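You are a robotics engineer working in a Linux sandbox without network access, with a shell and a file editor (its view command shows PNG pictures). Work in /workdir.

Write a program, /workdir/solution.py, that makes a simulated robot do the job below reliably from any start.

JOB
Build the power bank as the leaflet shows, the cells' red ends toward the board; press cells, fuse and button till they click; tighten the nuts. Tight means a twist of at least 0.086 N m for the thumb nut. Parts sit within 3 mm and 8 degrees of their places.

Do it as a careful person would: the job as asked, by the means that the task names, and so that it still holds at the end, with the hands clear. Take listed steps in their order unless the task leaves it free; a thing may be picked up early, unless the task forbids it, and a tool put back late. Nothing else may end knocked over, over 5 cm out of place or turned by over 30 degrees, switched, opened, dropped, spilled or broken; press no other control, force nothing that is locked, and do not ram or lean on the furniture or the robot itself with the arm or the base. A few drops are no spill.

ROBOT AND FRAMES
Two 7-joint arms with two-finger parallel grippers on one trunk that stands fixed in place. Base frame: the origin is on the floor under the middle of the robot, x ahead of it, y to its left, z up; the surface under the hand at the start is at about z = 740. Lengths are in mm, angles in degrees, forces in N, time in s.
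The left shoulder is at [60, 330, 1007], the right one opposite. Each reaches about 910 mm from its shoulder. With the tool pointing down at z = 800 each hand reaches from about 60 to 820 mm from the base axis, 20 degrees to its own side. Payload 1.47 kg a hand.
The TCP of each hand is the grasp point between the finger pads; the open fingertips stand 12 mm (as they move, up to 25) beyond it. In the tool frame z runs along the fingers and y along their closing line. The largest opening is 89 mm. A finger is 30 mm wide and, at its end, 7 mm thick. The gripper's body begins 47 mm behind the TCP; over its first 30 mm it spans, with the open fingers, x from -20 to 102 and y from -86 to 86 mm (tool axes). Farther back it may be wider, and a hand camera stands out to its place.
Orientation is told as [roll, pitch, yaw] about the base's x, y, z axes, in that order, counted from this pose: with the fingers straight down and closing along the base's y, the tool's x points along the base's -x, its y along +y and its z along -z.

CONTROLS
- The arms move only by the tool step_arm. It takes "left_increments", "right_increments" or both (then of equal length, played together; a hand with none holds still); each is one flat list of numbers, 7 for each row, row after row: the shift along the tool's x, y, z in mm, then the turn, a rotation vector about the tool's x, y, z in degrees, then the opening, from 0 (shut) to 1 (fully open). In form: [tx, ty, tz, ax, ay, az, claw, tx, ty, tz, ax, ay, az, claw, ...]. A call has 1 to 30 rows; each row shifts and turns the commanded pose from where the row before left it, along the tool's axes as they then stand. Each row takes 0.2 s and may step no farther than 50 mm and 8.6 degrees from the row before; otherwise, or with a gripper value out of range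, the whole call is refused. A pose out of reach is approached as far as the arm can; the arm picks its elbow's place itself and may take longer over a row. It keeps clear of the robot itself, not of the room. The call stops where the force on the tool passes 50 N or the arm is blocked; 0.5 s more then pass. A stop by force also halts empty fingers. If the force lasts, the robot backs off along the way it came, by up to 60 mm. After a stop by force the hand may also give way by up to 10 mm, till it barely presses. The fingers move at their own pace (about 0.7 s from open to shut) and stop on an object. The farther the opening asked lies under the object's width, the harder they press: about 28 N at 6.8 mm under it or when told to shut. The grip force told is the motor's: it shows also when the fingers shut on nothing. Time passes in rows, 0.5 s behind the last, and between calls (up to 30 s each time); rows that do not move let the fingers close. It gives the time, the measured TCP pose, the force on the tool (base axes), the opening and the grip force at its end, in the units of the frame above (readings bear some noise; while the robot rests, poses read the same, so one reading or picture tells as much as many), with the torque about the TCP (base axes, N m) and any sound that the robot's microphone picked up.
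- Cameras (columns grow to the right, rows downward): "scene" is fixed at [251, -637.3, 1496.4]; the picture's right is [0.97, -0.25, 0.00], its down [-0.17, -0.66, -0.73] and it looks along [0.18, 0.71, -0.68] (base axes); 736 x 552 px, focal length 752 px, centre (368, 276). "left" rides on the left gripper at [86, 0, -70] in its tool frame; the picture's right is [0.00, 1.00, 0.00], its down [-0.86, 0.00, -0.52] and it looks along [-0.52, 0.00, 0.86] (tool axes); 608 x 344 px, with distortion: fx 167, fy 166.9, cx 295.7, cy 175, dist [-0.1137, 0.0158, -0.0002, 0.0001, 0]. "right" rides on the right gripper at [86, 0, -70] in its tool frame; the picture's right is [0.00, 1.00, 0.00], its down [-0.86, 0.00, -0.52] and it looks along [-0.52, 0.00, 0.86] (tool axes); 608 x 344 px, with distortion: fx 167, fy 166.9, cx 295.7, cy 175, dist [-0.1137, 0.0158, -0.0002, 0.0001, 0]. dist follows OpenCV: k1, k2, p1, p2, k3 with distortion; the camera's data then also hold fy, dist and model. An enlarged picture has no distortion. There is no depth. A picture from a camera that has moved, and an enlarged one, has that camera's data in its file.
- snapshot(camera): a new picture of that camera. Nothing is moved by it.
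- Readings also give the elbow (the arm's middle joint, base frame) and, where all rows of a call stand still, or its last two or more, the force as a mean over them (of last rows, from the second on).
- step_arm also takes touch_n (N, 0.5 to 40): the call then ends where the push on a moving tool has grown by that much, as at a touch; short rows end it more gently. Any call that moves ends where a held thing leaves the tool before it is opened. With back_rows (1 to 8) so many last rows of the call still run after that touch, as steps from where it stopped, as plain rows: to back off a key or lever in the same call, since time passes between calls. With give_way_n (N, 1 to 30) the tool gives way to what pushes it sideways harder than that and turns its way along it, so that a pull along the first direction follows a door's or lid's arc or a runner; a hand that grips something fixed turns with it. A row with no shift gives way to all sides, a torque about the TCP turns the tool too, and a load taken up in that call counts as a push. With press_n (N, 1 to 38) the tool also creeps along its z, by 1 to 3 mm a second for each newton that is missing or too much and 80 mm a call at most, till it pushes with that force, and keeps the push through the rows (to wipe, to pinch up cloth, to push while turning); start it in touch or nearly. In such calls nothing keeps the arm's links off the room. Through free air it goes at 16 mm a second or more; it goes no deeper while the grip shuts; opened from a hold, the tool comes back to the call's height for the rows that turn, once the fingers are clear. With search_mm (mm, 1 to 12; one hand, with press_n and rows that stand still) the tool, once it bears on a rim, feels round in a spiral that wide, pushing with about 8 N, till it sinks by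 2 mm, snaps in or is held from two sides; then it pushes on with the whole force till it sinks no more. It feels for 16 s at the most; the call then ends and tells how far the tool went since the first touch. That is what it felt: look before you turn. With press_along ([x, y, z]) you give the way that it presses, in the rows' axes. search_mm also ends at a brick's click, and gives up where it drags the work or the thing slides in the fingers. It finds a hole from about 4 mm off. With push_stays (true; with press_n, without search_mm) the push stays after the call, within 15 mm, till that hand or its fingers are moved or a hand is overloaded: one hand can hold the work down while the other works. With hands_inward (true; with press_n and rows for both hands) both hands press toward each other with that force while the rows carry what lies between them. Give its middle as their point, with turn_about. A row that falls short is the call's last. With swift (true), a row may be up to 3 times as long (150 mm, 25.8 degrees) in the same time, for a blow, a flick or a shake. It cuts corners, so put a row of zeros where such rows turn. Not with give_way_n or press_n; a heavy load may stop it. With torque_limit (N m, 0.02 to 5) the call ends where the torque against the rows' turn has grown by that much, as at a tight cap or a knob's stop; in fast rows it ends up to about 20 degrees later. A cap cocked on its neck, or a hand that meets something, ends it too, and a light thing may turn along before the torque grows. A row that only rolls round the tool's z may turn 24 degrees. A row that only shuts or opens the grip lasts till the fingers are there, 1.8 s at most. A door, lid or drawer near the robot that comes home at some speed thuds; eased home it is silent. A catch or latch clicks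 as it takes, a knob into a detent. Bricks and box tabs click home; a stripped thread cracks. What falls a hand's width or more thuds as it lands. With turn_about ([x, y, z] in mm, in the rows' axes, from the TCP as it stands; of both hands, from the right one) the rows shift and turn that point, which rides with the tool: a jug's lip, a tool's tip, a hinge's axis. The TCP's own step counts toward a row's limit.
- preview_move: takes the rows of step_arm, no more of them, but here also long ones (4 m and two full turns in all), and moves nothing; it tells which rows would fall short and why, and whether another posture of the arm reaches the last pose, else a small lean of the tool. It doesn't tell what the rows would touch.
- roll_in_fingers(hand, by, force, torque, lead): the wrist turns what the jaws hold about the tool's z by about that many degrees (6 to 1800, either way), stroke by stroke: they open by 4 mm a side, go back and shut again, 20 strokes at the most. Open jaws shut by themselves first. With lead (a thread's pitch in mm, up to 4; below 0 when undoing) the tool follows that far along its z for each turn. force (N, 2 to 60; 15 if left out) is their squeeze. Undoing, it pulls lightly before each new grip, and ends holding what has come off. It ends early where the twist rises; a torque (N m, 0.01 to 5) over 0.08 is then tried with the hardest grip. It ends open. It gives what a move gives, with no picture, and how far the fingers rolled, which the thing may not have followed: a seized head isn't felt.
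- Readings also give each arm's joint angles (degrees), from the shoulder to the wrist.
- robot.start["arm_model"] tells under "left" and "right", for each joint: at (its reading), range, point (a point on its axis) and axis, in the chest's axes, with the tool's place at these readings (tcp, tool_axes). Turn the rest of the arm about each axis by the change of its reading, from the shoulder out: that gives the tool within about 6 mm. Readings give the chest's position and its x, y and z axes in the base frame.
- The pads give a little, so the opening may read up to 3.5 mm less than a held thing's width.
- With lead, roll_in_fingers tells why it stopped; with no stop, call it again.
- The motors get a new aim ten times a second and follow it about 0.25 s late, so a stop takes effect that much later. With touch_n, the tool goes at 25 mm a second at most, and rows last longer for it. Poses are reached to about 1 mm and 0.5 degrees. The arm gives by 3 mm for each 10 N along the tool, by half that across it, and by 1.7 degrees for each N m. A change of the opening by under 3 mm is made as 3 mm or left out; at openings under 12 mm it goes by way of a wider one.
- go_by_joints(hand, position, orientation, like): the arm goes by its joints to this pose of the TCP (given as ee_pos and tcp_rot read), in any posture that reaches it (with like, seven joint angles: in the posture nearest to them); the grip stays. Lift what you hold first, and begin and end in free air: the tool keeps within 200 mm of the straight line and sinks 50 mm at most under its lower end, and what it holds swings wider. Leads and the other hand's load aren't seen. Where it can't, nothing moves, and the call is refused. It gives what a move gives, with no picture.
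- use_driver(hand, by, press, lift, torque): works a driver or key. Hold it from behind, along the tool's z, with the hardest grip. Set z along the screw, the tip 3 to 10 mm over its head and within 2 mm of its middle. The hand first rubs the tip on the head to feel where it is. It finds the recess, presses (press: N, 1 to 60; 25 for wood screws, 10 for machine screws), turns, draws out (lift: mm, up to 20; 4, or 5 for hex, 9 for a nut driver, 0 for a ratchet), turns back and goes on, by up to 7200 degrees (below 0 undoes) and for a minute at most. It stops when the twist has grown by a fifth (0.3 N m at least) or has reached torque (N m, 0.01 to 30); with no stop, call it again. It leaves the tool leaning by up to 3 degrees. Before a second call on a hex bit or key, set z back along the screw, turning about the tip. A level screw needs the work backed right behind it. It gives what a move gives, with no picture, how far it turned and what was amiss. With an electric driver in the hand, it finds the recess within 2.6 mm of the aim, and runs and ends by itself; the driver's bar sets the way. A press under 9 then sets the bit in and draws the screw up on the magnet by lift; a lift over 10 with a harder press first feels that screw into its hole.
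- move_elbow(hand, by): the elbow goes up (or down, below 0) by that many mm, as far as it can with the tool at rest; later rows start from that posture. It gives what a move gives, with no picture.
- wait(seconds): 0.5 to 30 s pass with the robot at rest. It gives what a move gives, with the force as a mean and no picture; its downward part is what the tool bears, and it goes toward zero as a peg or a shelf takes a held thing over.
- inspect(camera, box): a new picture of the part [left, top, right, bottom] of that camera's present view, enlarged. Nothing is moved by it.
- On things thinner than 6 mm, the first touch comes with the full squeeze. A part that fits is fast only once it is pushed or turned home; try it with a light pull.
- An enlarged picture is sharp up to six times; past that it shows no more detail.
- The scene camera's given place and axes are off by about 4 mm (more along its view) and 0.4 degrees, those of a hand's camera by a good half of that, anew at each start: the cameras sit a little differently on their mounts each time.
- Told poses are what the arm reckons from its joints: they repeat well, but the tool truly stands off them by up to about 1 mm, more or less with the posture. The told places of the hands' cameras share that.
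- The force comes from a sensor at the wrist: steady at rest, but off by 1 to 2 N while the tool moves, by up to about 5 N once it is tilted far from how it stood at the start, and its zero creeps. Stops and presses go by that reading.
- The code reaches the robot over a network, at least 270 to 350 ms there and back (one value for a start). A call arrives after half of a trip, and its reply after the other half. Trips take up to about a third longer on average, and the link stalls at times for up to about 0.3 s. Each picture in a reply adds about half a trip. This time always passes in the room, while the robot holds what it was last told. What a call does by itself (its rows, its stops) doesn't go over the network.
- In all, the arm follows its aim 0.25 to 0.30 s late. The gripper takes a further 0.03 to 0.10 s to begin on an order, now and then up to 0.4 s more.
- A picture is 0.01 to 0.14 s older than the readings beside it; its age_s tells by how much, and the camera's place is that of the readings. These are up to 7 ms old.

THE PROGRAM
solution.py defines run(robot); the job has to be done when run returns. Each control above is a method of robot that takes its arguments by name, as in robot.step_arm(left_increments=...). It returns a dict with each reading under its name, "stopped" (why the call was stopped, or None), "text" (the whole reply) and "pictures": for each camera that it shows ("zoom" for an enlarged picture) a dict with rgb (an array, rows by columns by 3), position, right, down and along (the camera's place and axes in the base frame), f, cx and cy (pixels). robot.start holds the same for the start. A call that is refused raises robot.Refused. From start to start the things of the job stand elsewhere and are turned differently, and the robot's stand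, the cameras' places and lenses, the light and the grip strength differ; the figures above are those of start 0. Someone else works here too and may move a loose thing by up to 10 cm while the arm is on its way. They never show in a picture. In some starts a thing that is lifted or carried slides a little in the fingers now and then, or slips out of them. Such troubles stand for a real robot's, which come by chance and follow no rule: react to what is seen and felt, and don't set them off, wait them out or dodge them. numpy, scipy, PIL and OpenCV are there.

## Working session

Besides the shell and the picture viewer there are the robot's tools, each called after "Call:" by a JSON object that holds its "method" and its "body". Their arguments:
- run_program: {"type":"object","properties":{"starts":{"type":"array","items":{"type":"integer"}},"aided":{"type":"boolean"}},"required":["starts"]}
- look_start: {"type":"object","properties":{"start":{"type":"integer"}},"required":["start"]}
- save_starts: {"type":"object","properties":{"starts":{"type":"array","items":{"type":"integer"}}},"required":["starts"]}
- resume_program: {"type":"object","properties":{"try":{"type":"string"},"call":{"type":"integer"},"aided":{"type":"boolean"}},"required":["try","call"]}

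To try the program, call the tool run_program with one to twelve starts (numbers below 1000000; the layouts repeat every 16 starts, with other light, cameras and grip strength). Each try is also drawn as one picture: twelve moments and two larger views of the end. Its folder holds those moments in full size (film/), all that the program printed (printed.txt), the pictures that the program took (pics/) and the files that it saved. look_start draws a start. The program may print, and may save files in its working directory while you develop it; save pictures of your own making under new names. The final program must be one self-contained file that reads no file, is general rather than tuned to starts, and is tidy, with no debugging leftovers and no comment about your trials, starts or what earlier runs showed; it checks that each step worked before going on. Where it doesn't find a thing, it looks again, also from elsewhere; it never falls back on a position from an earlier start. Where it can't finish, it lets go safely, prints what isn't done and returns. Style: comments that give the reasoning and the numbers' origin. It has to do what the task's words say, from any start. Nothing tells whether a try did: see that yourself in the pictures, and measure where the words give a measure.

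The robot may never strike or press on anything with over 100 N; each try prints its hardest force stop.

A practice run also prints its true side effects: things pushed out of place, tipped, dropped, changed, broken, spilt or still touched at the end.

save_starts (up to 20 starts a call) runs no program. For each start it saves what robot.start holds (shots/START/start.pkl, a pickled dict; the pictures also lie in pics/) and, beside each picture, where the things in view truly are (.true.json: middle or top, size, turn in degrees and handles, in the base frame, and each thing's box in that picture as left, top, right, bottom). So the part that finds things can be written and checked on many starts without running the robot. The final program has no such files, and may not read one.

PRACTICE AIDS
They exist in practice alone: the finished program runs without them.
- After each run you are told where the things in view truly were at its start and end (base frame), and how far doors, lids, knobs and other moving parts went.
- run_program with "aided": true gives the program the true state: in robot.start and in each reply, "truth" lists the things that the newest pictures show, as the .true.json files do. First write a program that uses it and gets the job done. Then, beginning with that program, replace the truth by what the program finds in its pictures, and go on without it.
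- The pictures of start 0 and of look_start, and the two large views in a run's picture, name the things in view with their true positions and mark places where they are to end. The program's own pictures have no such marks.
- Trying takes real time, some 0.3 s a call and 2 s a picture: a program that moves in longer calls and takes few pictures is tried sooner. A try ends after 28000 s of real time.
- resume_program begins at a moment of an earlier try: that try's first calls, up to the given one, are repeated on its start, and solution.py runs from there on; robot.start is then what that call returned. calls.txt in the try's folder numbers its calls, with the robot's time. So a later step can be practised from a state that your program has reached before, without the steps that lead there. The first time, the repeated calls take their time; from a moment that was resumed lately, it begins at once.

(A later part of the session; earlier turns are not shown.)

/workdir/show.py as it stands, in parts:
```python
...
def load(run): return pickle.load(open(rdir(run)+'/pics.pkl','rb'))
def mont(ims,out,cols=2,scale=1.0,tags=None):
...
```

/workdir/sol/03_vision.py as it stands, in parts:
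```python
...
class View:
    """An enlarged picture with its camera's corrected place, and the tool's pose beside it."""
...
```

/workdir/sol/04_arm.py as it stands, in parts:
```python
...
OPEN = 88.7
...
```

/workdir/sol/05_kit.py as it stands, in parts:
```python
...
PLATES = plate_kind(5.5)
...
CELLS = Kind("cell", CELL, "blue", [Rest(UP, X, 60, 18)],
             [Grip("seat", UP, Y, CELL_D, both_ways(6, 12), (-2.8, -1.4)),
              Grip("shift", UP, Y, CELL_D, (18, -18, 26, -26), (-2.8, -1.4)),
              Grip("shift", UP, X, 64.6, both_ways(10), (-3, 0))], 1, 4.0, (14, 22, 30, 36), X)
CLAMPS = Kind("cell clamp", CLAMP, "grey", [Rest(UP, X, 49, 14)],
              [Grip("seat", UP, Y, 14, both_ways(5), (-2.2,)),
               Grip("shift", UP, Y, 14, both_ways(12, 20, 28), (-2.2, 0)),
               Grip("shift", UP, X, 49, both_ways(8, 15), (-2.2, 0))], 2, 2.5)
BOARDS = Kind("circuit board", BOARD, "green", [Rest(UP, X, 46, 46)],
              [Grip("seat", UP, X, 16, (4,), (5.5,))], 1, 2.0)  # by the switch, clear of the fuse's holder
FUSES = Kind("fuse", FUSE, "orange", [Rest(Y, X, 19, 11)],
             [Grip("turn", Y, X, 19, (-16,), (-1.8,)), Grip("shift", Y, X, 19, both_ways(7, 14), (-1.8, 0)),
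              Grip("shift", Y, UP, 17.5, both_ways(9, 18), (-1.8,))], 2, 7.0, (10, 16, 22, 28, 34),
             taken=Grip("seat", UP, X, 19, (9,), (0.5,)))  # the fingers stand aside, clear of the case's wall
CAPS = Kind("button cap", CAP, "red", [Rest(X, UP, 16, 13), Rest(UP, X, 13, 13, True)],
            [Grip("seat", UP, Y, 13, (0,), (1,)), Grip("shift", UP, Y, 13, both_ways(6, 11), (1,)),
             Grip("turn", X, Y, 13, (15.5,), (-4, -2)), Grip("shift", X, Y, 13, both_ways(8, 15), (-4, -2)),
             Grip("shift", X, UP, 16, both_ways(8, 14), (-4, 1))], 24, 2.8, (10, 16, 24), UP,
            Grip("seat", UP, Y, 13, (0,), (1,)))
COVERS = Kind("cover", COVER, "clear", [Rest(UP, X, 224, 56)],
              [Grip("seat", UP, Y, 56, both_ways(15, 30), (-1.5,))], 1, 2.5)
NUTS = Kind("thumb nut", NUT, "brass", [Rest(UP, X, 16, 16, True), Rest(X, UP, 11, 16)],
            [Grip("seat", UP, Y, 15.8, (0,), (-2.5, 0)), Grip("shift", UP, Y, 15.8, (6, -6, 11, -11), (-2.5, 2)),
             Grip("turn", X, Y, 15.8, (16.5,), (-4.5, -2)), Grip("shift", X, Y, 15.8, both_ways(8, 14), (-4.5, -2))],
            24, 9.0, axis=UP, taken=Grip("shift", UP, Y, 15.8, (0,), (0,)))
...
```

```bash
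cd /workdir && sed -n 1,330p sol/07_job.py
```

```text
# ---------------------------------------------------------------- the job

# The outermost points of the gripper and its camera, in the tool's frame.
HAND = np.array([(x, side * y, z) for x, y, z in ((108, 28, -47), (20, 86, -47), (-20, 86, -47), (15, 50, 20), (-15, 50, 20))
                 for side in (-1, 1)], float)


@dataclass
class Grasp:
    cost: float
    arm: Arm
    grip: Grip
    tool: np.ndarray
    opening: float
    part: np.ndarray  # the part's pose, out of its symmetric ones, that the grip refers to


def squared(pose_in_hand, grip):
    """A part's pose between the pads once they have centred and aligned it."""
    across = pose_in_hand[:3, :3] @ grip.across
    return pose(pose_in_hand[:3, 3] * [1, 0, 1], swivel(across, Y * np.sign(across[1])) @ pose_in_hand[:3, :3])


class Job:
    def __init__(self, robot):
        self.arms = [Arm(robot, "right"), Arm(robot, "left")]
        self.robot, self.done, self.surveys = robot, [], 0
        self.bench, self.leaflet_x = None, np.inf
        self.hints = []   # places to look at first for the present step's part
        self.failed = []  # tool poses at which the fingers met something

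    def other(self, arm):
        return self.arms[arm is self.arms[0]]

    def strain(self, arm, T):
        points = carry(T, HAND)  # the leaflet leans back by 31 degrees from its foot
        return arm.strain(T) if (points[:, 0] < self.leaflet_x - 8 + 0.55 * (points[:, 2] - TABLE_Z)).all() else np.inf

    def go(self, arm, goal, opening=None):
        self.other(arm).park()
        arm.travel(goal, opening)

    def built(self, arm, but=None):
        """The models of what has been put together so far, with their poses."""
        things = [(CASE, arm.case)] + [(step.kind.model, arm.case @ step.seat) for step in self.done]
        return [thing for thing in things if thing[0] is not but]

    # ------------------------------------------------------------ getting to know the place

    def survey(self):
        """Maps the bench from high up; each time from another place, as glare and shadows depend on it."""
        x, views = (500, 400, 590)[self.surveys % 3], []
        self.surveys += 1
        for arm in self.arms:
            arm.rise()
        for arm in sorted(self.arms, key=lambda a: a.parked):
            arm.travel(tool_at(x, 200 * arm.side, 1040, 90 * arm.side), OPEN)
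        for arm in self.arms:
            own = [arm.eye.look([(a, b * arm.side, TABLE_Z) for a in xs for b in ys])
                   for xs in ((160, 520), (500, 860)) for ys in ((-10, 200), (190, 400))]
            if arm.eye.table_colour is None:
                arm.eye.table_colour = table_colour(own)
            views += own
        self.bench = Bench(views)

    def find_kit(self):
        for _ in range(3):
            self.survey()
            case = self.bench.case_guess()
            if case is not None:
                self.leaflet_x = self.bench.leaflet_foot(case)
                note("case", case[:3, 3], "leaflet", self.leaflet_x)  # dev
                for arm in self.arms:
                    case = self.calibrate(arm, case)
                return
        raise Stuck("the case was not found")

    def calibrate(self, arm, case):
        """Corrects the arm's camera from four sides of the case, and feels how high the case's rim is."""
        views = []
        for roll, height in ((-120, 165), (-40, 95), (40, 165), (120, 95))[::1 if arm.joints[6] < 0 else -1]:
            heading = bearing(case[:3, 3] - arm.shoulder)
            self.go(arm, tool_at(*case[:2, 3], TABLE_Z + height, heading + arm.side * (roll + 180)), OPEN)
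            views.append(arm.eye.look(square(carry(case, (0, 0, 20)), 60)))
        fits = [[find_case(case @ at(yaw=yaw), view, 9) for view in views] for yaw in (0, 180)]
        fits = max(fits, key=lambda both: sum(fit.match for fit in both))  # which end is the board's
        middle = np.mean([fit.pose[:3, 3] for fit in fits], 0)
        case = at(*middle[:2], TABLE_Z, bearing(sum(fit.pose[:3, 0] for fit in fits)))
        note("cal fits", [round(f.match, 2) for f in fits], case[:3, 3], bearing(case[:3, 0]))  # dev
        rim = carry(case, (-26.5, 24, RIM + fingertip(0)))
        touch = min((tool_at(*rim, bearing(case[:3, 0]) + yaw) for yaw in (0, 180)), key=arm.strain)
        arm.travel(arm.above(touch), 0)
        if not arm.feel(raised(touch, -5), 11):
            raise Stuck("the case is not where it was seen")
        arm.table_z = TABLE_Z + arm.tool[2, 3] - rim[2]
        arm.rise()
        arm.case = calibrate(arm.eye, views, raised(case, arm.table_z - TABLE_Z))
        note("calibrated", arm.hand, arm.table_z, six(arm.eye.correction), six(arm.case))  # dev
        return case

    # ------------------------------------------------------------ finding a part and a way to grip it

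    def look_down(self, kind, point, arms):
        """Two views: one from straight above, for the room round a part, and one from aside, for depth and free of glare."""
        height, half = (190, 125) if kind is COVERS else (115, 62)
        options = []
        for arm in arms:
            for yaw in range(0, 360, 15):
                over = tool_at(*point[:2], TABLE_Z + height, yaw)
                T = over @ at(x=-86)  # the camera rides 86 mm beside the TCP
                cost = self.strain(arm, T) + 0.3 * arm.parked + 3 * (not NEAREST < np.hypot(*arm.wrist(over)[:2]) < FARTHEST)
                for rank, aside in enumerate((at(x=86), at(30, 85), at(30, -85))):
                    options.append((cost + self.strain(arm, T @ aside) + 0.2 * ((rank - self.surveys + 1) % 3), arm, T, aside))
        cost, arm, T, aside = min(options, key=lambda o: o[0])
        views = []
        for goal in (T, T @ aside) if cost < np.inf else ():
            self.go(arm, goal, OPEN)
            views.append(arm.eye.look(square((*point[:2], TABLE_Z), half)))
        return arm, views

    def spot(self, kind, point, arms):
        """Looks for a loose part near the point; gives the arm that saw it, its pose and the view, or None."""
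        arm, view = self.look_down(kind, point, arms)
        if arm is None:
            return None
        seen, reach = view.behind(self.built(arm)), 130 if kind is COVERS else 85
        found = sightings(kind, [view], point[:2] - reach, point[:2] + reach, arm.table_z, 2 if kind is COVERS else 1, 0.35)
        for score, T, rest in sorted(found[:5], key=lambda f: span(f[1][:3, 3], point) / 100 - f[0]):
            fit = recognise(kind, T, rest, seen)
            share = colour_share(kind, fit.pose, view)
            note("spot", kind.name, score, six(fit.pose), fit.match, share, view=seen, fits=[(kind.model, fit.pose)])  # dev
            taken = any(s.kind.model is kind.model and span((arm.case @ s.seat)[:3, 3], fit.pose[:3, 3]) < 9
                        and abs((arm.case @ s.seat)[2, 3] - fit.pose[2, 3]) < 12 for s in self.done)
            if fit.match > 0.4 and share > 0.2 and not taken:
                return arm, fit.pose, view
        return None

    def locate(self, step):
        """Follows the hints and then the map's leads; when they run out, maps the bench anew."""
        kind, last = step.kind, None
        for fresh in range(4):
            if fresh:
                self.survey()
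            leads = self.bench.leads_for(kind)
            leads[:] = [p for p in leads if p[0] < self.leaflet_x - 5]
            leads.sort(key=lambda p: bool(np.all(np.abs(carry(inverse(self.arms[0].case), p)[:2]) < (34, 118))))
            if last is not None and leads:  # most likely it is the one nearest to where it was missed
                leads.insert(0, leads.pop(int(np.argmin([span(p, last) for p in leads[:4]]))))
            for _ in range(len(self.hints) + min(len(leads), 5)):
                hinted = bool(self.hints)
                point = self.hints.pop() if hinted else leads.pop(0)
                found = self.spot(kind, point, self.arms)
                if found:
                    leads[:] = [p for p in leads if span(p, found[1][:3, 3]) > 15]
                    return found
                last = point if last is None else last
                if not fresh:
                    break
        raise Stuck(f"no {kind.name} was found")

    def seat_strain(self, arm, step, hold):
        """The least strain with which a part that is held so goes into its seat, and its turn there."""
        return min(((self.strain(arm, arm.case @ step.seat @ S @ hold), S) for S in step.kind.symmetries()), key=lambda o: o[0])

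    def grasps(self, step, T, arms):
        """All grasps that the arms can do on a part at T, with their costs, obstacles aside."""
        kind = step.kind
        for grip in kind.grips:
            parts = [T @ S for S in kind.symmetries()]
            upward = [P[2, :3] @ grip.up for P in parts]
            parts = [P for P, up in zip(parts, upward) if up > max(0.75, max(upward) - 1e-3 - (1 - max(upward)) * (grip.up[2] > 0))]
            for arm in arms if parts else []:
                for hold, cost in grip.holds():
                    if grip.use == "seat":
                        cost += self.seat_strain(arm, step, hold)[0]
                    elif grip.use == "turn" and kind.taken.use == "seat":
                        cost += min(self.seat_strain(self.other(arm), step, h)[0] for h, _ in kind.taken.holds())
                    # Any grip will do to shift a part to where a better one can be had.
                    use = "shift" if cost == np.inf else grip.use
                    cost = (0.5 if cost == np.inf else cost) + 4 * (use == "shift")
                    for P in parts:
                        tool, lean = self.leaning(arm, P @ hold, grip.width)
                        if lean and use != "shift":
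                            continue
                        total = cost + self.strain(arm, tool) + lean / 10
                        if total < np.inf:
                            yield Grasp(total, arm, replace(grip, use=use), tool, 0, P)

    @staticmethod
    def leaning(arm, tool, width):
        """Beyond the reach of an upright tool, it leans outward about its fingertips. Gives the pose and the angle."""
        wrist = arm.wrist(tool)
        beyond = np.linalg.norm(wrist) - FARTHEST
        if not 0 < beyond < 100:
            return tool, 0.0
        angle = np.degrees(np.arcsin((beyond + 3) / (WRIST + fingertip(width))))
        tips = at(z=fingertip(width))
        leant = nudged(tool @ tips, np.array([0, 0, 0, *(angle * unit(np.cross(wrist, UP)))])) @ inverse(tips)
        corners = [(x, y, fingertip(width)) for x in (-15, 15) for y in (-width / 2 - 8, width / 2 + 8)]
        return raised(leant, max(0.0, arm.table_z + 0.7 - carry(leant, corners)[:, 2].min())), angle

    def plan(self, step, T, relief, arms, present):
        """The best grasp that leaves the fingers clear of what lies round the part."""
        best = None
        for grasp in sorted(self.grasps(step, T, arms), key=lambda g: g.cost):
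            if best and grasp.cost > best.cost:
                break
            grasp.cost += 0.6 * (grasp.arm is not present)
            grasp.cost += 6 * sum(span(F[:3, 3], grasp.tool[:3, 3]) < 5 and abs(F[:3, 0] @ grasp.tool[:3, 0]) > 0.97
                                  for F in self.failed)
            for gap, tight in ((4.5, 0), (2.8, 0.4), (1.6, 1.0)):
                opening = max(grasp.grip.width + 2 * gap, 12.5)  # narrower openings are reached by way of a wide one
                hits, near = (relief.overlap(carry(grasp.tool, finger_soles(grasp.grip.width, opening, margin)))
                              for margin in (0, 2))
                cost = grasp.cost + tight + min(near, 20) / 25 + (5 + hits / 10 if hits > 3 else hits / 2)
                if best is None or cost < best.cost:
                    best = replace(grasp, cost=cost, opening=opening)
        if best is None:
            raise Setback("it lies so that no hand can take it")
        note("plan", best.arm.hand, best.grip.use, best.cost, best.opening, best.tool[:3, 3], tool_yaw(best.tool))  # dev
        return best

    def aim_at(self, step):
        """Finds the part and brings a hand over it. Gives the grasp, measured from two places at least."""
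        kind = step.kind
        arm, T, view = self.locate(step)
        self.hints = [T[:3, 3]]
        grasp = self.plan(step, T, Relief(view, kind, T, self.bench, arm.table_z, self.built(arm)), self.arms, arm)
        if grasp.arm is not arm:
            found = self.spot(kind, T[:3, 3], [grasp.arm])
            if not found:
                raise Setback("it is no longer where it was")
            arm, T, view = found
            grasp = self.plan(step, T, Relief(view, kind, T, self.bench, arm.table_z, self.built(arm)), [arm], arm)
        views = [view.behind(self.built(arm))]
        for _ in range(3):
            hover = self.hover(arm, grasp.tool)
            arm.travel(hover, grasp.opening)
            points = carry(T, kind.model.corners)
            views.append(arm.eye.look(np.vstack([points, square(T[:3, 3], 30)])).behind(self.built(arm)))
            fit = measure(kind, T, views, arm.table_z)
            note("measure", six(fit.pose), fit.match, view=views[-1], fits=[(kind.model, fit.pose)])  # dev
            if fit.match < 0.3:
                raise Setback("it is no longer where it was")
            T = fit.pose
            relief = Relief(view, kind, T, self.bench, arm.table_z, self.built(arm))
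            grasp = self.plan(step, T, relief, [arm], arm)
            off = inverse(hover) @ self.hover(arm, grasp.tool)
            if span(off[:3, 3], (0, 0)) < 13 and np.linalg.norm(rotation_vector(off[:3, :3])) < 32:
                break
        return grasp

    @staticmethod
    def hover(arm, tool):
        return backed(tool, max(CARRY_Z - arm.lowest(tool), 35) / -tool[2, 2])

    # ------------------------------------------------------------ handling a part

    def take(self, kind, grasp):
        arm = grasp.arm
        if abs(grasp.opening - arm.asked) > 0.1:
            arm.grip(OPEN if abs(grasp.opening - arm.asked) < 3.2 and grasp.opening > 60 else grasp.opening + 8)
            arm.grip(grasp.opening)
        way = arm.left(grasp.tool)
        arm.follow(between(arm.aim, backed(grasp.tool, way - 4), 10))
        left = arm.feel(grasp.tool, 4)
        if left > 1.8:
            self.failed.append(grasp.tool)
            raise Setback("the fingers met something on the way down")
        if left:
            arm.move(backed(arm.tool, 1.0))
        self.close(arm, kind, grasp.grip, grasp.part)
        arm.move(self.hover(arm, arm.aim), 20)

    @staticmethod
    def close(arm, kind, grip, T):
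        arm.grip(0)
        if not grip.width - min(3.5, grip.width / 2) < arm.opening < grip.width + 2:  # the pads give a little
            arm.grip(max(grip.width, arm.opening) + 9)
            raise Setback("the fingers did not close on it as they should")
        arm.held = Held(kind.model, squared(inverse(arm.tool) @ T, grip))

    def set_down(self, arm, step):
        """Lays the held part on a free place, turned so that a hand can go on with it from there."""
        kind, plan = step.kind, self.bench.plan
        now = arm.aim @ arm.held.pose
        flat = kind.level(now)
        flat[2, 3] += arm.table_z - kind.foot(flat)
        places = np.array([plan.place(*index) for index in np.argwhere(self.bench.room[::5, ::5] > 22) * 5])
        half = max(np.ptp(kind.model.corners[:, 0]) / 2 - 8, 0)
        options = []
        for yaw in range(0, 360, 20):
            along = half * (turn(z=yaw) @ flat[:3, 0])
            room = np.min([plan.read(self.bench.room, places + t * along) for t in (-1, 0, 1)], 0)
            merit = np.minimum(room, 45) - np.hypot(places[:, 0] - 430, places[:, 1]) / 20
            options += [(merit[i], pose((*places[i, :2], flat[2, 3]), turn(z=yaw) @ flat[:3, :3])) for i in merit.argsort()[-12:]]
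        for _, T in sorted(options, key=lambda o: -o[0]):
            tool = T @ inverse(arm.held.pose)
            if self.strain(arm, tool) < 0.7 and any(g.grip.use != "shift" and g.cost < 1.5 for g in self.grasps(step, T, self.arms)):
                break
        else:
            T, tool = flat, flat @ inverse(arm.held.pose)
        note("set down", six(T))  # dev
        self.go(arm, self.hover(arm, tool))
        arm.feel(backed(tool, -3), 7)
        arm.grip(max(arm.opening + 8, 12.5))
        arm.move(self.hover(arm, arm.aim), 20)
        self.hints = [T[:3, 3]]

    def hand_over(self, giver, step):
        """Turns a lying part upright: the hands meet at a right angle, each leaning by 45 degrees."""
        kind, taker, side = step.kind, self.other(giver), giver.side
        x = giver.case[0, 3]
        place = np.array([x + (75 if x < 480 else -75), 0, TABLE_Z + 120])  # beside the case, in case it should fall
        part = pose(place, frame((0, side, -1), (0, -side, -1)) @ giver.held.pose[:3, :3])
        giver.travel(part @ inverse(giver.held.pose))
        part = giver.tool @ giver.held.pose
        options = [(taker.strain(part @ S @ hold) + (self.seat_strain(taker, step, hold)[0] if kind.taken.use == "seat" else 0),
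                    S, hold) for S in kind.symmetries() for hold, _ in kind.taken.holds()
                   if kind.axis is None or abs((part @ S @ hold)[0, 1]) > 0.99]
        _, S, hold = min(options, key=lambda o: o[0])
        part, views = part @ S, []
        for stand_off in (at(-35, 0, -65), at(0, 0, -20)):
            goal = part @ hold @ stand_off
            taker.follow(between(taker.aim, goal, 20) + [goal]) if views else taker.travel(goal, max(kind.taken.width + 12, 14))
            views.append(taker.eye.look(part[:3, 3] + 25 * np.vstack([np.eye(3), -np.eye(3)]))
                         .behind([(fingers(giver.opening), giver.tool @ at(z=-1))]))
        axes = giver.tool[:3, :3]
        T, _ = search(kind.model, around(part, (3, 3, 3, 0, 0, 0), (0.75,) * 6, axes), views, 0.8)
        fit = refine(kind.model, T, views, (2, 2, 2, 0.7, 3, 0.7), part, axes)
```

```bash
cd /workdir && sed -n '331,$p' sol/07_job.py; cat build.py devpart.py
```

```text
        note("offered", six(inverse(part) @ fit.pose), fit.match, view=views[0], fits=[(kind.model, fit.pose)])  # dev
        note("offered", view=views[1], fits=[(kind.model, fit.pose)])  # dev
        if fit.match < 0.25:
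            raise Setback("it was not seen in the other hand")
        goal = fit.pose @ hold
        taker.move(backed(goal, 12))
        if taker.feel(goal, 6) > 2:
            raise Setback("the second hand met something")
        self.close(taker, kind, kind.taken, fit.pose)
        giver.grip(giver.opening + 12)
        giver.move(backed(giver.aim, 60))
        giver.park()
        return taker

    def fetch(self, step):
        """Gives the arm that holds the step's part, ready to be seated."""
        for _ in range(5):
            grasp = self.aim_at(step)
            self.take(step.kind, grasp)
            self.hints = []
            arm, use = grasp.arm, grasp.grip.use
            if use == "turn":
                arm, use = self.hand_over(arm, step), step.kind.taken.use
            if use == "seat":
                return arm
            self.set_down(arm, step)
        raise Setback("no good grip on it could be had")

    # ------------------------------------------------------------ seating a part

    def sight(self, arm, step, view):
        """The step's seat as this view shows it. The case has play in its jig, so it is measured each time."""
        seat = arm.case @ step.seat
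        if step.kind is NUTS:  # the cover hides the case, but the studs stand out
            stud = pose((*seat[:2, 3], arm.case[2, 3]), arm.tool[:3, :3] @ DOWN)
            T, _ = search(STUD, around(stud, (3, 3, 0, 0, 0, 0), (0.3,) * 6), [view], 0.4)
            fit = refine(STUD, T, [view], (3, 3, 0.1, 0.1, 0.1, 0.1), stud, windows=(0.6, 0.4, 0.3))
            seat[:2, 3] = fit.pose[:2, 3]
            model = STUD  # dev
        elif step.kind in (FUSES, CAPS):  # the board has play on its pegs
            board, view = arm.case @ BOARD_SEAT, view.behind(self.built(arm, BOARD))
            T, _ = search(BOARD, around(board, (2.5, 2.5, 0, 0, 0, 2), (0.5, 0.5, 1, 1, 1, 1)), [view], 0.6)
            fit = refine(BOARD, T, [view], (3, 3, 0.3, 0.1, 0.1, 2), board)
            seat = fit.pose @ inverse(BOARD_SEAT) @ step.seat
            model = BOARD  # dev
        else:
            fit = find_case(arm.case, view.behind(self.built(arm, CASE)))
            arm.case = fit.pose if fit.match > 0.3 else arm.case
            seat = arm.case @ step.seat
            model = CASE  # dev
        note("sight", six(fit.pose), fit.match, fit.spread[:3], view=view if model is STUD else view.behind(self.built(arm, model)), fits=[(model, fit.pose)])  # dev
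        if fit.match < 0.3:
            raise Setback("its seat could not be made out")
        return seat

    def look_in(self, arm, step, S):
        """One view shows both the held part and its seat. Gives the tool's pose that brings them together."""
        kind, held = step.kind, arm.held
        seat = arm.case @ step.seat @ S
        goal = arm.above(seat @ inverse(held.pose), CARRY_Z + 12 * (kind is NUTS))
        if kind is COVERS:  # it would hide the case
            goal = at(*(75 * seat[:2, 1])) @ goal
        self.go(arm, goal)
        points = np.vstack([square(seat[:3, 3], 105 if kind is COVERS else 12 if kind is NUTS else 30),
                            carry(arm.tool @ held.pose, kind.model.corners)])
        view = arm.eye.look(points)
        # Across the pads it lies where they are, and along them where it was gripped; it may have slid down.
        T, axes = view.tool @ held.pose, view.tool[:3, :3]
        slid, _ = search(kind.model, around(T, (0, 0.5, 6, 0, 0, 0), (0.5,) * 6, axes), [view], 0.6)
        fit = refine(kind.model, slid, [view], (0.6 if kind is COVERS else 0.2, 0.5, 2, 0.5, 1.5, 0.5), T, axes)
        note("in hand", six(held.pose), six(inverse(view.tool) @ fit.pose), fit.match, view=view, fits=[(kind.model, fit.pose)])  # dev
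        if fit.match > 0.3:
            held.pose = inverse(view.tool) @ fit.pose
        return self.sight(arm, step, view.behind([(kind.model, view.tool @ held.pose)])) @ S @ inverse(held.pose)

    def put_in(self, arm, step):
        """Lowers the held part into its seat; where it catches, looks again and tries a little aside."""
        kind = step.kind
        S = self.seat_strain(arm, step, inverse(arm.held.pose))[1]
        for aside in ((0, 0), (0, 0), (0.7, 0), (-0.7, 0), (0, 0.7), (0, -0.7), (1.4, 0), (-1.4, 0)):
            home = self.look_in(arm, step, S) @ at(*aside)
            end = raised(home, max(-2.0, arm.case[2, 3] + step.lowest_tip + fingertip(arm.opening) - home[2, 3]))
            arm.follow(between(arm.aim, raised(home, arm.left(home) - 4), 20))
            arm.feel(end, kind.slack + 10)
            high = arm.tool[2, 3] - max(home[2, 3], end[2, 3])
            note("lowered", high, (inverse(home) @ arm.tool)[:3, 3])  # dev
            if high < (1.0 if step.lowest_tip else kind.slack):
                return home
        raise Setback("it would not go into its seat")

    def click(self, arm, kind):
        for force in kind.forces:
            arm.press(force)
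            if arm.clicked:
                return True
        return False

    def press_cell(self, arm, home):
        """The fingers are too thick to reach down beside a cell, so their shut tips push it home."""
        arm.follow(between(arm.aim, raised(arm.aim, 14), 14))
        arm.grip(0)
        top = tool_at(*home[:2], home[2] + CELL_D / 2 + fingertip(0), tool_yaw(arm.aim))
        arm.move(raised(top, arm.left(top) - 2))
        if arm.feel(raised(top, -1), 8) > CELLS.slack + 1 or not (arm.clicked or self.click(arm, CELLS)):
            raise Setback("it did not click")

    def tighten(self, arm):
        """A margin over the 0.086 N m asked. The thread is M4, 0.7 mm a turn."""
        arm.held = None
        for _ in range(6):
            reply = self.robot.roll_in_fingers(hand=arm.hand, by=1800, lead=0.7, torque=0.12)
            arm.read(reply)
            arm.aim, arm.asked = arm.tool, arm.opening
            if reply["stopped"]:
                if "torque asked" in reply["stopped"]:
                    return
                break
        raise Setback("it did not come tight")

    def check(self, arm, step):
        """Looks whether the part sits where it belongs."""
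        kind, seat = step.kind, arm.case @ step.seat
        arm.asked = OPEN if kind is COVERS else arm.asked
        arm.rise()
        arm.travel(arm.above(tool_at(*seat[:3, 3], tool_yaw(arm.aim)), CARRY_Z + 15), OPEN)
        view = arm.eye.look(square(seat[:3, 3], 105 if kind is COVERS else 35))
        if kind not in (COVERS, NUTS):
            seat = self.sight(arm, step, view.behind([(kind.model, seat)]))
        view = view.behind(self.built(arm))
        T, _ = search(kind.model, around(seat, (2, 2, 0, 0, 0, 2), (0.5, 0.5, 1, 1, 1, 1)), [view], 0.6)
        fit = refine(kind.model, T, [view], (2, 2, 0.3, 0.5, 0.5, 2), seat)
        note("check", six(inverse(seat) @ fit.pose), fit.match, colour_share(kind, fit.pose, view), view=view, fits=[(kind.model, fit.pose)])  # dev
        if fit.match < 0.25 or span(fit.pose[:3, 3], seat[:3, 3]) > 2.5:
            raise Setback("it does not sit right")

    def do(self, step):
        kind = step.kind
        arm = self.fetch(step)
        home = self.put_in(arm, step)
        part = (home @ arm.held.pose)[:3, 3]
        self.hints = [part]
        if kind is NUTS:
            self.tighten(arm)
        else:
            if kind in (FUSES, CAPS) and not (arm.clicked or self.click(arm, kind)):
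                raise Setback("it did not click")
            arm.grip(max(arm.opening + (10 if kind is COVERS else 5.5), 12.5))
            if kind is CELLS:
                self.press_cell(arm, part)
        self.check(arm, step)

    def let_go(self, step):
        """After a setback: hands apart and up, and what they still hold laid down."""
        for arm in self.arms:
            if arm.held and arm.opening < 1:
                arm.held = None
            if arm.aim[2, 2] > -0.8 and not arm.held:
                arm.move(backed(arm.aim, 50))
            arm.rise()
        for arm in self.arms:
            if arm.held:
                self.set_down(arm, step)

    def build(self):
        self.find_kit()
        for step in STEPS[len(self.done):]:
            self.hints, self.failed = [], []
            checkpoint(self)  # dev
            setback = None
            for _ in range(8):
                try:
                    if setback:
                        self.let_go(step)
                    self.do(step)
                    self.done.append(step)
                    break
                except Setback as trouble:
                    print(f"{step.kind.name}: {trouble}")
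                    note("SETBACK", trouble)  # dev
                    setback = trouble
                    if isinstance(trouble, Dropped):
                        self.hints = [trouble.place]
            else:
                raise Stuck(f"the {step.kind.name} could not be fitted")


def run(robot):
    robot = Recorder(robot)  # dev
    job = Job(robot)
    restore(job)  # dev
    try:
        job.build()
        print("The power bank is built.")
    except (Stuck, Setback, robot.Refused) as trouble:
        print(f"Stopped: {trouble}. Not done: {', '.join(s.kind.name for s in STEPS[len(job.done):])}.")
    for arm in job.arms:
        arm.park()
"""build.py final | dev [stop=N] [resume=runs/x:step]"""
import sys,glob,re,pickle,os
src=''.join(open(f).read() for f in sorted(glob.glob('/workdir/sol/0*.py')))
opt=dict(a.split('=',1) for a in sys.argv[2:])
if sys.argv[1]=='final':
    src=''.join(l for l in src.splitlines(True) if not l.rstrip().endswith('# dev'))
else:
    res=None
    if 'resume' in opt:
        d,k=opt['resume'].split(':'); f=open(d+'/state.pkl','rb')
        while True:
            st=pickle.load(f)
            if st['done']==int(k): break
        res=(os.path.abspath(d),st['call']); print('resume',d,'call',st['call'])
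    src+=f"\nRESUME={res!r}\nSTOP_AT={opt.get('stop')}\n"+open('/workdir/devpart.py').read()
    if 'extra' in opt: src+='\n'+open(opt['extra']).read()
compile(src,'solution.py','exec'); open('/workdir/solution.py','w').write(src)


# ================================================================ DEV ONLY
import pickle as _pk, os as _os, time as _time, types as _ty
_D = _ty.SimpleNamespace(log=None, n=0, k=0, t=0, calls=[], cpu=_time.process_time())
np.set_printoptions(precision=2, suppress=True, linewidth=200)
def six(T): return np.concatenate([T[:3, 3], rotation_vector(T[:3, :3])])
def _say(*a):
    if _D.log is None: _D.log = open('log.txt', 'w')
    print(*[round(float(x), 2) if isinstance(x, (float, np.floating)) else x for x in a], file=_D.log, flush=True)
def note(*a, view=None, fits=()):
    tag = ''
    if view is not None:
        _D.k += 1; tag = f'[d{_D.k:03d}]'
        im = (255 * (view.rgb / 255.) ** .65).astype(np.uint8)
        for m, T in fits:
            o = Outline(m, T, view)
            if len(o.points):
                g, w = o.weighed_gaps(0.4)
                for uv, ww in zip(np.round(o.uv).astype(int), w):
                    if 0 <= uv[1] < im.shape[0] and 0 <= uv[0] < im.shape[1]: im[uv[1], uv[0]] = (0, 255, 0) if ww > .4 else (255, 0, 255)
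        cv2.putText(im, f'{_D.k} {a[0]} #{_D.n}', (3, 14), 0, .5, (255, 255, 0))
        cv2.imwrite(f'd{_D.k:03d}.jpg', im[..., ::-1], [cv2.IMWRITE_JPEG_QUALITY, 93, cv2.IMWRITE_JPEG_SAMPLING_FACTOR, cv2.IMWRITE_JPEG_SAMPLING_FACTOR_444])
    _say('  @', *a, tag)
class Recorder:
    def __init__(s, robot):
        s._r, s.start, s.Refused = robot, robot.start, robot.Refused
        _D.n = RESUME[1] if RESUME else 0
        s._f = open('replies.pkl', 'wb'); s._dump(robot.start)
    def _dump(s, r):
        r = dict(r); r['pictures'] = {k: {a: (b if a != 'rgb' else b.shape) for a, b in p.items()} for k, p in r.get('pictures', {}).items()}
        _pk.dump(r, s._f); s._f.flush()
    def __getattr__(s, name):
        def call(**kw):
            r = getattr(s._r, name)(**kw); _D.n += 1; s._dump(r); _D.t = r.get('time', _D.t)
            if name == 'inspect': _say(f'#{_D.n} look {kw["camera"]}'); return r
            h = kw.get('hand') or ('left' if 'left_increments' in kw else 'right')
            extra = [l for l in r['text'].split('\n') if not l.startswith(('left_', 'right_', 'time', 'chest', 'stops so'))]
            extra = ' | '.join(extra).replace("the force on the tool changed by as much as was asked; the commanded pose now lies on the row's line, as far along as the tool got", 'TOUCH')
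            opts = {k: v for k, v in kw.items() if not k.endswith('increments') and k != 'hand'}
            j = r[h + '_joint angles']
            _say(f'#{_D.n} t{_D.t} {h[0]} {name if name != "step_arm" else len(kw[h + "_increments"]) // 7}', opts or '', r[h + '_ee_pos'], r[h + '_tcp_rot'], 'F', r[h + '_force'], 'w', r[h + '_gripper_width'], f'J3 {j[2]:.0f} J7 {j[6]:.0f}', extra[:400])
            return r
        return call
def checkpoint(job):
    _say(f'==== step {len(job.done)} {STEPS[len(job.done)].kind.name} call {_D.n} t{_D.t} cpu {_time.process_time() - _D.cpu:.0f}')
    if len(job.done) == STOP_AT: raise Stuck('dev stop')
    st = dict(done=len(job.done), surveys=job.surveys, leaflet_x=job.leaflet_x, call=_D.n, leads=job.bench.leads, arms=[
        dict(aim=a.aim, asked=a.asked, case=a.case, table_z=a.table_z, parked=a.parked, mount=a.eye.mount, correction=a.eye.correction,
             table_colour=a.eye.table_colour, lens=a.eye.lens if not job.done else None) for a in job.arms],
        views=[(cv2.imencode('.png', v.rgb.astype(np.uint8))[1], v.f, v.centre, v.told, v.tool, v.eye.arm.hand) for v in job.bench.views] if getattr(_D, 'bench', None) is not job.bench else None)
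    if not hasattr(_D, 'bench'):
        for d, a in zip(st['arms'], job.arms): d['lens'] = a.eye.lens
    _D.bench = job.bench
    with open('state.pkl', 'ab') as f: _pk.dump(st, f)
if RESUME:
    _states = []
    with open(RESUME[0] + '/state.pkl', 'rb') as _f:
        while not _states or _states[-1]['call'] < RESUME[1]: _states.append(_pk.load(_f))
    _eye_init = Eye.__init__
    def _init(s, arm):
        i = int(arm.hand == 'left'); d = _states[-1]['arms'][i]
        s.arm, s.lens, s.mount, s.correction, s.table_colour = arm, _states[0]['arms'][i]['lens'], d['mount'], d['correction'], d['table_colour']
    Eye.__init__ = _init
def restore(job):
    if not RESUME: return
    st = _states[-1]
    for a, d in zip(job.arms, st['arms']):
        for k in ('aim', 'asked', 'case', 'table_z', 'parked'): setattr(a, k, d[k])
    job.done, job.surveys, job.leaflet_x = STEPS[:st['done']], st['surveys'], st['leaflet_x']
    views = []
    for png, f, c, told, tool, hand in [s['views'] for s in _states if s['views']][-1]:
        p = dict(rgb=cv2.imdecode(png, 1), f=f, cx=c[0] + .5, cy=c[1] + .5, position=told[:3, 3], right=told[:3, 0], down=told[:3, 1], along=told[:3, 2])
        views.append(View(p, job.arms[hand == 'left'].eye, tool, OPEN))
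    job.bench = Bench(views); job.bench.leads = st['leads']; job.find_kit = lambda: None
```

```bash
cd /workdir && cat exp/collect.py dev.py show.py dm.py; ls runs/014_start17 | head -30; ls runs/014_start17/pics | head -50; ls runs; python3 -c "
import json;d=json.load(open('runs/014_start17/truth.json'));print(type(d), list(d)[:5] if isinstance(d,dict) else len(d)); print(str(d)[:2500])"
```

```text
def run(robot):
    import json
    truth=list({(t['name'],tuple(t['centre'])):t for t in robot.start['truth']}.values())
    robot=Recorder(robot); job=Job(robot); job.find_kit(); checkpoint(job)
    out=[]; rng=np.random.default_rng(0)
    for t in sorted(truth,key=lambda t:t['centre'][1]):
        kind=COVERS if 'cover' in t['name'] else CELLS
        job.surveys=1+len(out)%3
        arm,views=job.look_down(kind,np.array(t['centre'])+rng.normal(0,3,3),job.arms)
        out.append(dict(truth=t,hand=arm.hand,calls=[_D.n-2,_D.n],views=[(v.f,v.centre,v.told,v.tool) for v in views]))
    _pk.dump(out,open('looks.pkl','wb')); json.dump(truth,open('truth.json','w'))
import numpy as np,pickle,json,glob,cv2,types,sys,time
from show import load,mont,rdir
src=''.join(open(f).read() for f in sorted(glob.glob('/workdir/sol/0*.py')))
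S=types.ModuleType('S'); sys.modules['S']=S; exec(compile(src,'sol','exec'),S.__dict__)
from S import *
S.note=lambda *a,**k:None
np.set_printoptions(precision=2,suppress=True,linewidth=170)
def rpy(r,p,y): return Rotation.from_euler('xyz',[r,p,y],degrees=True).as_matrix()@DOWN
class FakeEye:
    def __init__(s,pics): s.correction=np.eye(4); s.table_colour=table_colour([types.SimpleNamespace(rgb=p['rgb']) for p in pics])
def old_views(run):
    P=load(run); E={h:FakeEye([p for p in P if p['cam']==h][:30 if not str(run).startswith('10') else 2]) for h in {p['cam'] for p in P} if h!='scene'}
    V=[]
    for p in P:
        h=p['cam']
        if h=='scene': V.append(None); continue
        st=p['state']; v=View(p,E[h],pose(st[h+'_ee_pos'],rpy(*st[h+'_tcp_rot'])),st[h+'_gripper_width']); v.tag=p['tag']; v.hand=h; V.append(v)
    return V
def overlay(view,items,crop=None,k=1,gam=.65):
    im=(255*(view.rgb/255.)**gam).astype(np.uint8)
    if k!=1: im=cv2.resize(im,None,fx=k,fy=k,interpolation=cv2.INTER_CUBIC)
    for m,T in items:
        o=Outline(m,T,view)
        if not len(o.points): continue
        g,w=o.weighed_gaps(0.4)
        for uv,ww in zip(o.uv,w):
            u,v=np.round((uv+.5)*k-.5).astype(int); c=(0,255,0) if ww>.4 else (255,0,255)
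            if k==1: im[v,u]=c
            else: cv2.circle(im,(u,v),1,c,-1)
    if crop is not None:
        u,v=np.round(view.project(crop[0])*k).astype(int); r=crop[1]; im=np.pad(im,((r,r),(r,r),(0,0))); u=np.clip(u,0,im.shape[1]-2*r); v=np.clip(v,0,im.shape[0]-2*r); im=im[v:v+2*r,u:u+2*r]
    return im
def show6(T): return np.concatenate([T[:3,3],rotation_vector(T[:3,:3])])
import sys,pickle,glob
from PIL import Image,ImageDraw
def rdir(run):
    a=str(run).split(':'); return glob.glob(f'runs/{int(a[0]):03d}_start'+(a[1] if len(a)>1 else '*'))[0]
def load(run): return pickle.load(open(rdir(run)+'/pics.pkl','rb'))
def mont(ims,out,cols=2,scale=1.0,tags=None):
    ims=[Image.fromarray(i) for i in ims]
    if scale!=1: ims=[i.resize((int(i.width*scale),int(i.height*scale)),Image.LANCZOS) for i in ims]
    w=max(i.width for i in ims);h=max(i.height for i in ims)
    rows=(len(ims)+cols-1)//cols
    W=Image.new('RGB',(w*cols,h*rows)); D=ImageDraw.Draw(W)
    for k,i in enumerate(ims):
        W.paste(i,((k%cols)*w,(k//cols)*h))
        if tags: D.text(((k%cols)*w+3,(k//cols)*h+3),str(tags[k]),fill=(255,255,0))
    W.save(out)
if __name__=='__main__':
    P=load(sys.argv[1]); idx=eval('list('+sys.argv[2]+')')
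    mont([(255*(P[i]["rgb"]/255.)**0.65).astype("uint8") for i in idx],'pics/m.png',int(sys.argv[3]),float(sys.argv[4]) if len(sys.argv)>4 else 1,[f"{i} {P[i]['tag']}" for i in idx])
import sys,cv2,numpy as np
from show import mont,rdir
d=rdir(sys.argv[1]); idx=eval('list('+sys.argv[2]+')')
mont([cv2.imread(f'{d}/d{i:03d}.jpg')[...,::-1] for i in idx],'pics/m.png',int(sys.argv[3]) if len(sys.argv)>3 else 3,float(sys.argv[4]) if len(sys.argv)>4 else .85)
calls.txt
film
film.png
log.txt
looks.pkl
pics
printed.txt
replies.pkl
solution.py
state.pkl
truth.json
000_left.json
000_left.png
000_right.json
000_right.png
000_scene.json
000_scene.png
004_zoom.json
004_zoom.png
005_zoom.json
005_zoom.png
006_zoom.json
006_zoom.png
007_zoom.json
007_zoom.png
008_zoom.json
008_zoom.png
009_zoom.json
009_zoom.png
010_zoom.json
010_zoom.png
011_zoom.json
011_zoom.png
015_zoom.json
015_zoom.png
018_zoom.json
018_zoom.png
020_zoom.json
020_zoom.png
023_zoom.json
023_zoom.png
033_zoom.json
033_zoom.png
035_zoom.json
035_zoom.png
038_zoom.json
038_zoom.png
040_zoom.json
040_zoom.png
048_zoom.json
048_zoom.png
051_zoom.json
051_zoom.png
053_zoom.json
053_zoom.png
055_zoom.json
055_zoom.png
058_zoom.json
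058_zoom.png
060_zoom.json
060_zoom.png
002_start1
003_start0
004_start0
005_start0
006_start0
007_start0
008_start0
009_start0
010_start1
010_start12
010_start15
010_start6
011_start10
011_start11
011_start13
011_start14
011_start16
011_start2
011_start3
011_start4
011_start5
011_start7
011_start8
011_start9
012_start0
013_start0
013_start2
014_start17
014_start19
014_start22
014_start26
014_start27
014_start28
014_start29
014_start31
<class 'list'> 16
[{'name': 'contact plate', 'centre': [428.0, -15.0, 755.0], 'size': [3.0, 49.0, 24.0], 'yaw': -90.0, 'tilt': 0, 'foot_top_z': [743.0, 767.0]}, {'name': 'contact plate', 'centre': [428.0, -55.0, 755.0], 'size': [3.0, 49.0, 24.0], 'yaw': -90.0, 'tilt': 0, 'foot_top_z': [743.0, 767.0]}, {'name': 'contact plate', 'centre': [428.0, -95.0, 755.0], 'size': [3.0, 49.0, 24.0], 'yaw': -90.0, 'tilt': 0, 'foot_top_z': [743.0, 767.0]}, {'name': 'cell clamp', 'centre': [468.0, -259.0, 744.0], 'size': [14.0, 49.0, 8.0], 'yaw': 123.0, 'tilt': 0, 'foot_top_z': [740.0, 747.0]}, {'name': 'cell clamp', 'centre': [355.0, -194.0, 744.0], 'size': [14.0, 49.0, 8.0], 'yaw': 7.0, 'tilt': 0, 'foot_top_z': [740.0, 747.0]}, {'name': 'circuit board', 'centre': [747.0, -258.0, 750.0], 'size': [45.0, 47.0, 20.0], 'yaw': 26.0, 'tilt': 0, 'foot_top_z': [740.0, 759.0]}, {'name': 'clear cover', 'centre': [673.0, -95.0, 756.0], 'size': [224.0, 56.0, 5.0], 'yaw': -90.0, 'tilt': 0, 'foot_top_z': [754.0, 759.0]}, {'name': 'blue cell', 'centre': [693.0, 92.0, 749.0], 'size': [65.0, 18.0, 18.0], 'yaw': 99.0, 'tilt': 0, 'foot_top_z': [740.0, 758.0]}, {'name': 'blue cell', 'centre': [490.0, -55.0, 749.0], 'size': [65.0, 18.0, 18.0], 'yaw': 80.0, 'tilt': 0, 'foot_top_z': [740.0, 758.0]}, {'name': 'blue cell', 'centre': [530.0, 53.0, 751.0], 'size': [65.0, 18.0, 18.0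], 'yaw': -154.0, 'tilt': 24, 'foot_top_z': [737.0, 766.0]}, {'name': 'blue cell', 'centre': [384.0, 110.0, 749.0], 'size': [65.0, 18.0, 18.0], 'yaw': -78.0, 'tilt': 0, 'foot_top_z': [740.0, 758.0]}, {'name': 'orange fuse', 'centre': [630.0, -92.0, 743.0], 'size': [19.0, 5.0, 17.0], 'yaw': 87.0, 'tilt': 90, 'foot_top_z': [740.0, 745.0]}, {'name': 'red button cap', 'centre': [550.0, -305.0, 746.0], 'size': [13.0, 13.0, 16.0], 'yaw': -113.0, 'tilt': 90, 'foot_top_z': [740.0, 753.0]}, {'name': 'thumb nut', 'centre': [649.0, -225.0, 745.0], 'size': [16.0, 16.0, 11.0], 'yaw': 90.0, 'tilt': 0, 'foot_top_z': [740.0, 751.0]}, {'name': 'thumb nut', 'centre': [620.0, -340.0, 745.0], 'size': [16.0, 16.0, 11.0], 'yaw': -78.0, 'tilt': 0, 'foot_top_z': [740.0, 751.0]}, {'name': 'thumb nut', 'centre': [355.0, 0.0, 745.0], 'size': [16.0, 16.0, 11.0], 'yaw': -25.0, 'tilt': 0, 'foot_top_z': [740.0, 751.0]}]
```

View /workdir/start0/pics/000_scene.png

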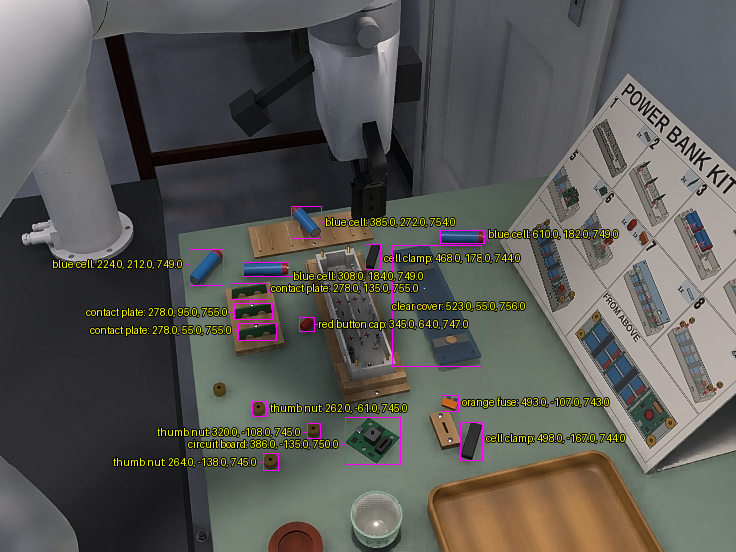

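```bash
cd /workdir && cat > looks.py <<'EOF'
"""loads the two-view looks of runs/014"""
from dev import *
import os
KIND={'contact plate':PLATES,'cell clamp':CLAMPS,'circuit board':BOARDS,'clear cover':COVERS,'blue cell':CELLS,'orange fuse':FUSES,'red button cap':CAPS,'thumb nut':NUTS}
def load_looks(d):
    st=pickle.load(open(d+'/state.pkl','rb')); L=pickle.load(open(d+'/looks.pkl','rb'))
    eyes={h:types.SimpleNamespace(correction=a['correction'],table_colour=a['table_colour']) for h,a in zip(('right','left'),st['arms'])}
    arms={h:types.SimpleNamespace(case=a['case'],table_z=a['table_z'],hand=h) for h,a in zip(('right','left'),st['arms'])}
    zs=sorted(int(os.path.basename(f)[:3]) for f in glob.glob(d+'/pics/*_zoom.png'))
    meta={n:json.load(open(f'{d}/pics/{n:03d}_zoom.json')) for n in zs}
    out=[]
    for l in L:
        V=[]
        for f,c,told,tool in l['views']:
            n=min(zs,key=lambda n:np.abs(np.array(meta[n]['position'])-told[:3,3]).sum()+abs(meta[n]['f']-f)+abs(n-l['calls'][1])*.01)
            p=dict(rgb=cv2.imread(f'{d}/pics/{n:03d}_zoom.png')[...,::-1],f=f,cx=c[0]+.5,cy=c[1]+.5,position=told[:3,3],right=told[:3,0],down=told[:3,1],along=told[:3,2])
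            V.append(View(p,eyes[l['hand']],tool,OPEN))
        out.append(types.SimpleNamespace(truth=l['truth'],kind=KIND[l['truth']['name']],views=V,arm=arms[l['hand']],d=d))
    sv=[]
    for png,f,c,told,tool,hand in st['views']:
        p=dict(rgb=cv2.imdecode(png,1),f=f,cx=c[0]+.5,cy=c[1]+.5,position=told[:3,3],right=told[:3,0],down=told[:3,1],along=told[:3,2])
        sv.append(View(p,eyes[hand],tool,OPEN))
    return out,sv,st
DIRS=[d for d in sorted(glob.glob('runs/014_*')) if os.path.exists(d+'/looks.pkl')]
if __name__=='__main__':
    L,sv,st=load_looks(DIRS[int(sys.argv[1])])
    ims=[(255*(v.rgb/255)**.65).astype(np.uint8) for l in L for v in l.views]
    mont(ims,'pics/m.png',6,.5,[l.truth['name'] for l in L for v in l.views])
EOF
export OPENBLAS_NUM_THREADS=1; cat runs/014_start17/pics/048_zoom.json; python3 looks.py 0
```

```text
{"position": [618.9, -339.8, 925.3], "right": [-0.0019, -1.0, 0.0005], "down": [-0.8575, 0.0019, 0.5144], "along": [-0.5144, 0.0005, -0.8575], "f": 345.5, "cx": 304.5, "cy": 421.1, "age_s": 0.031}
```

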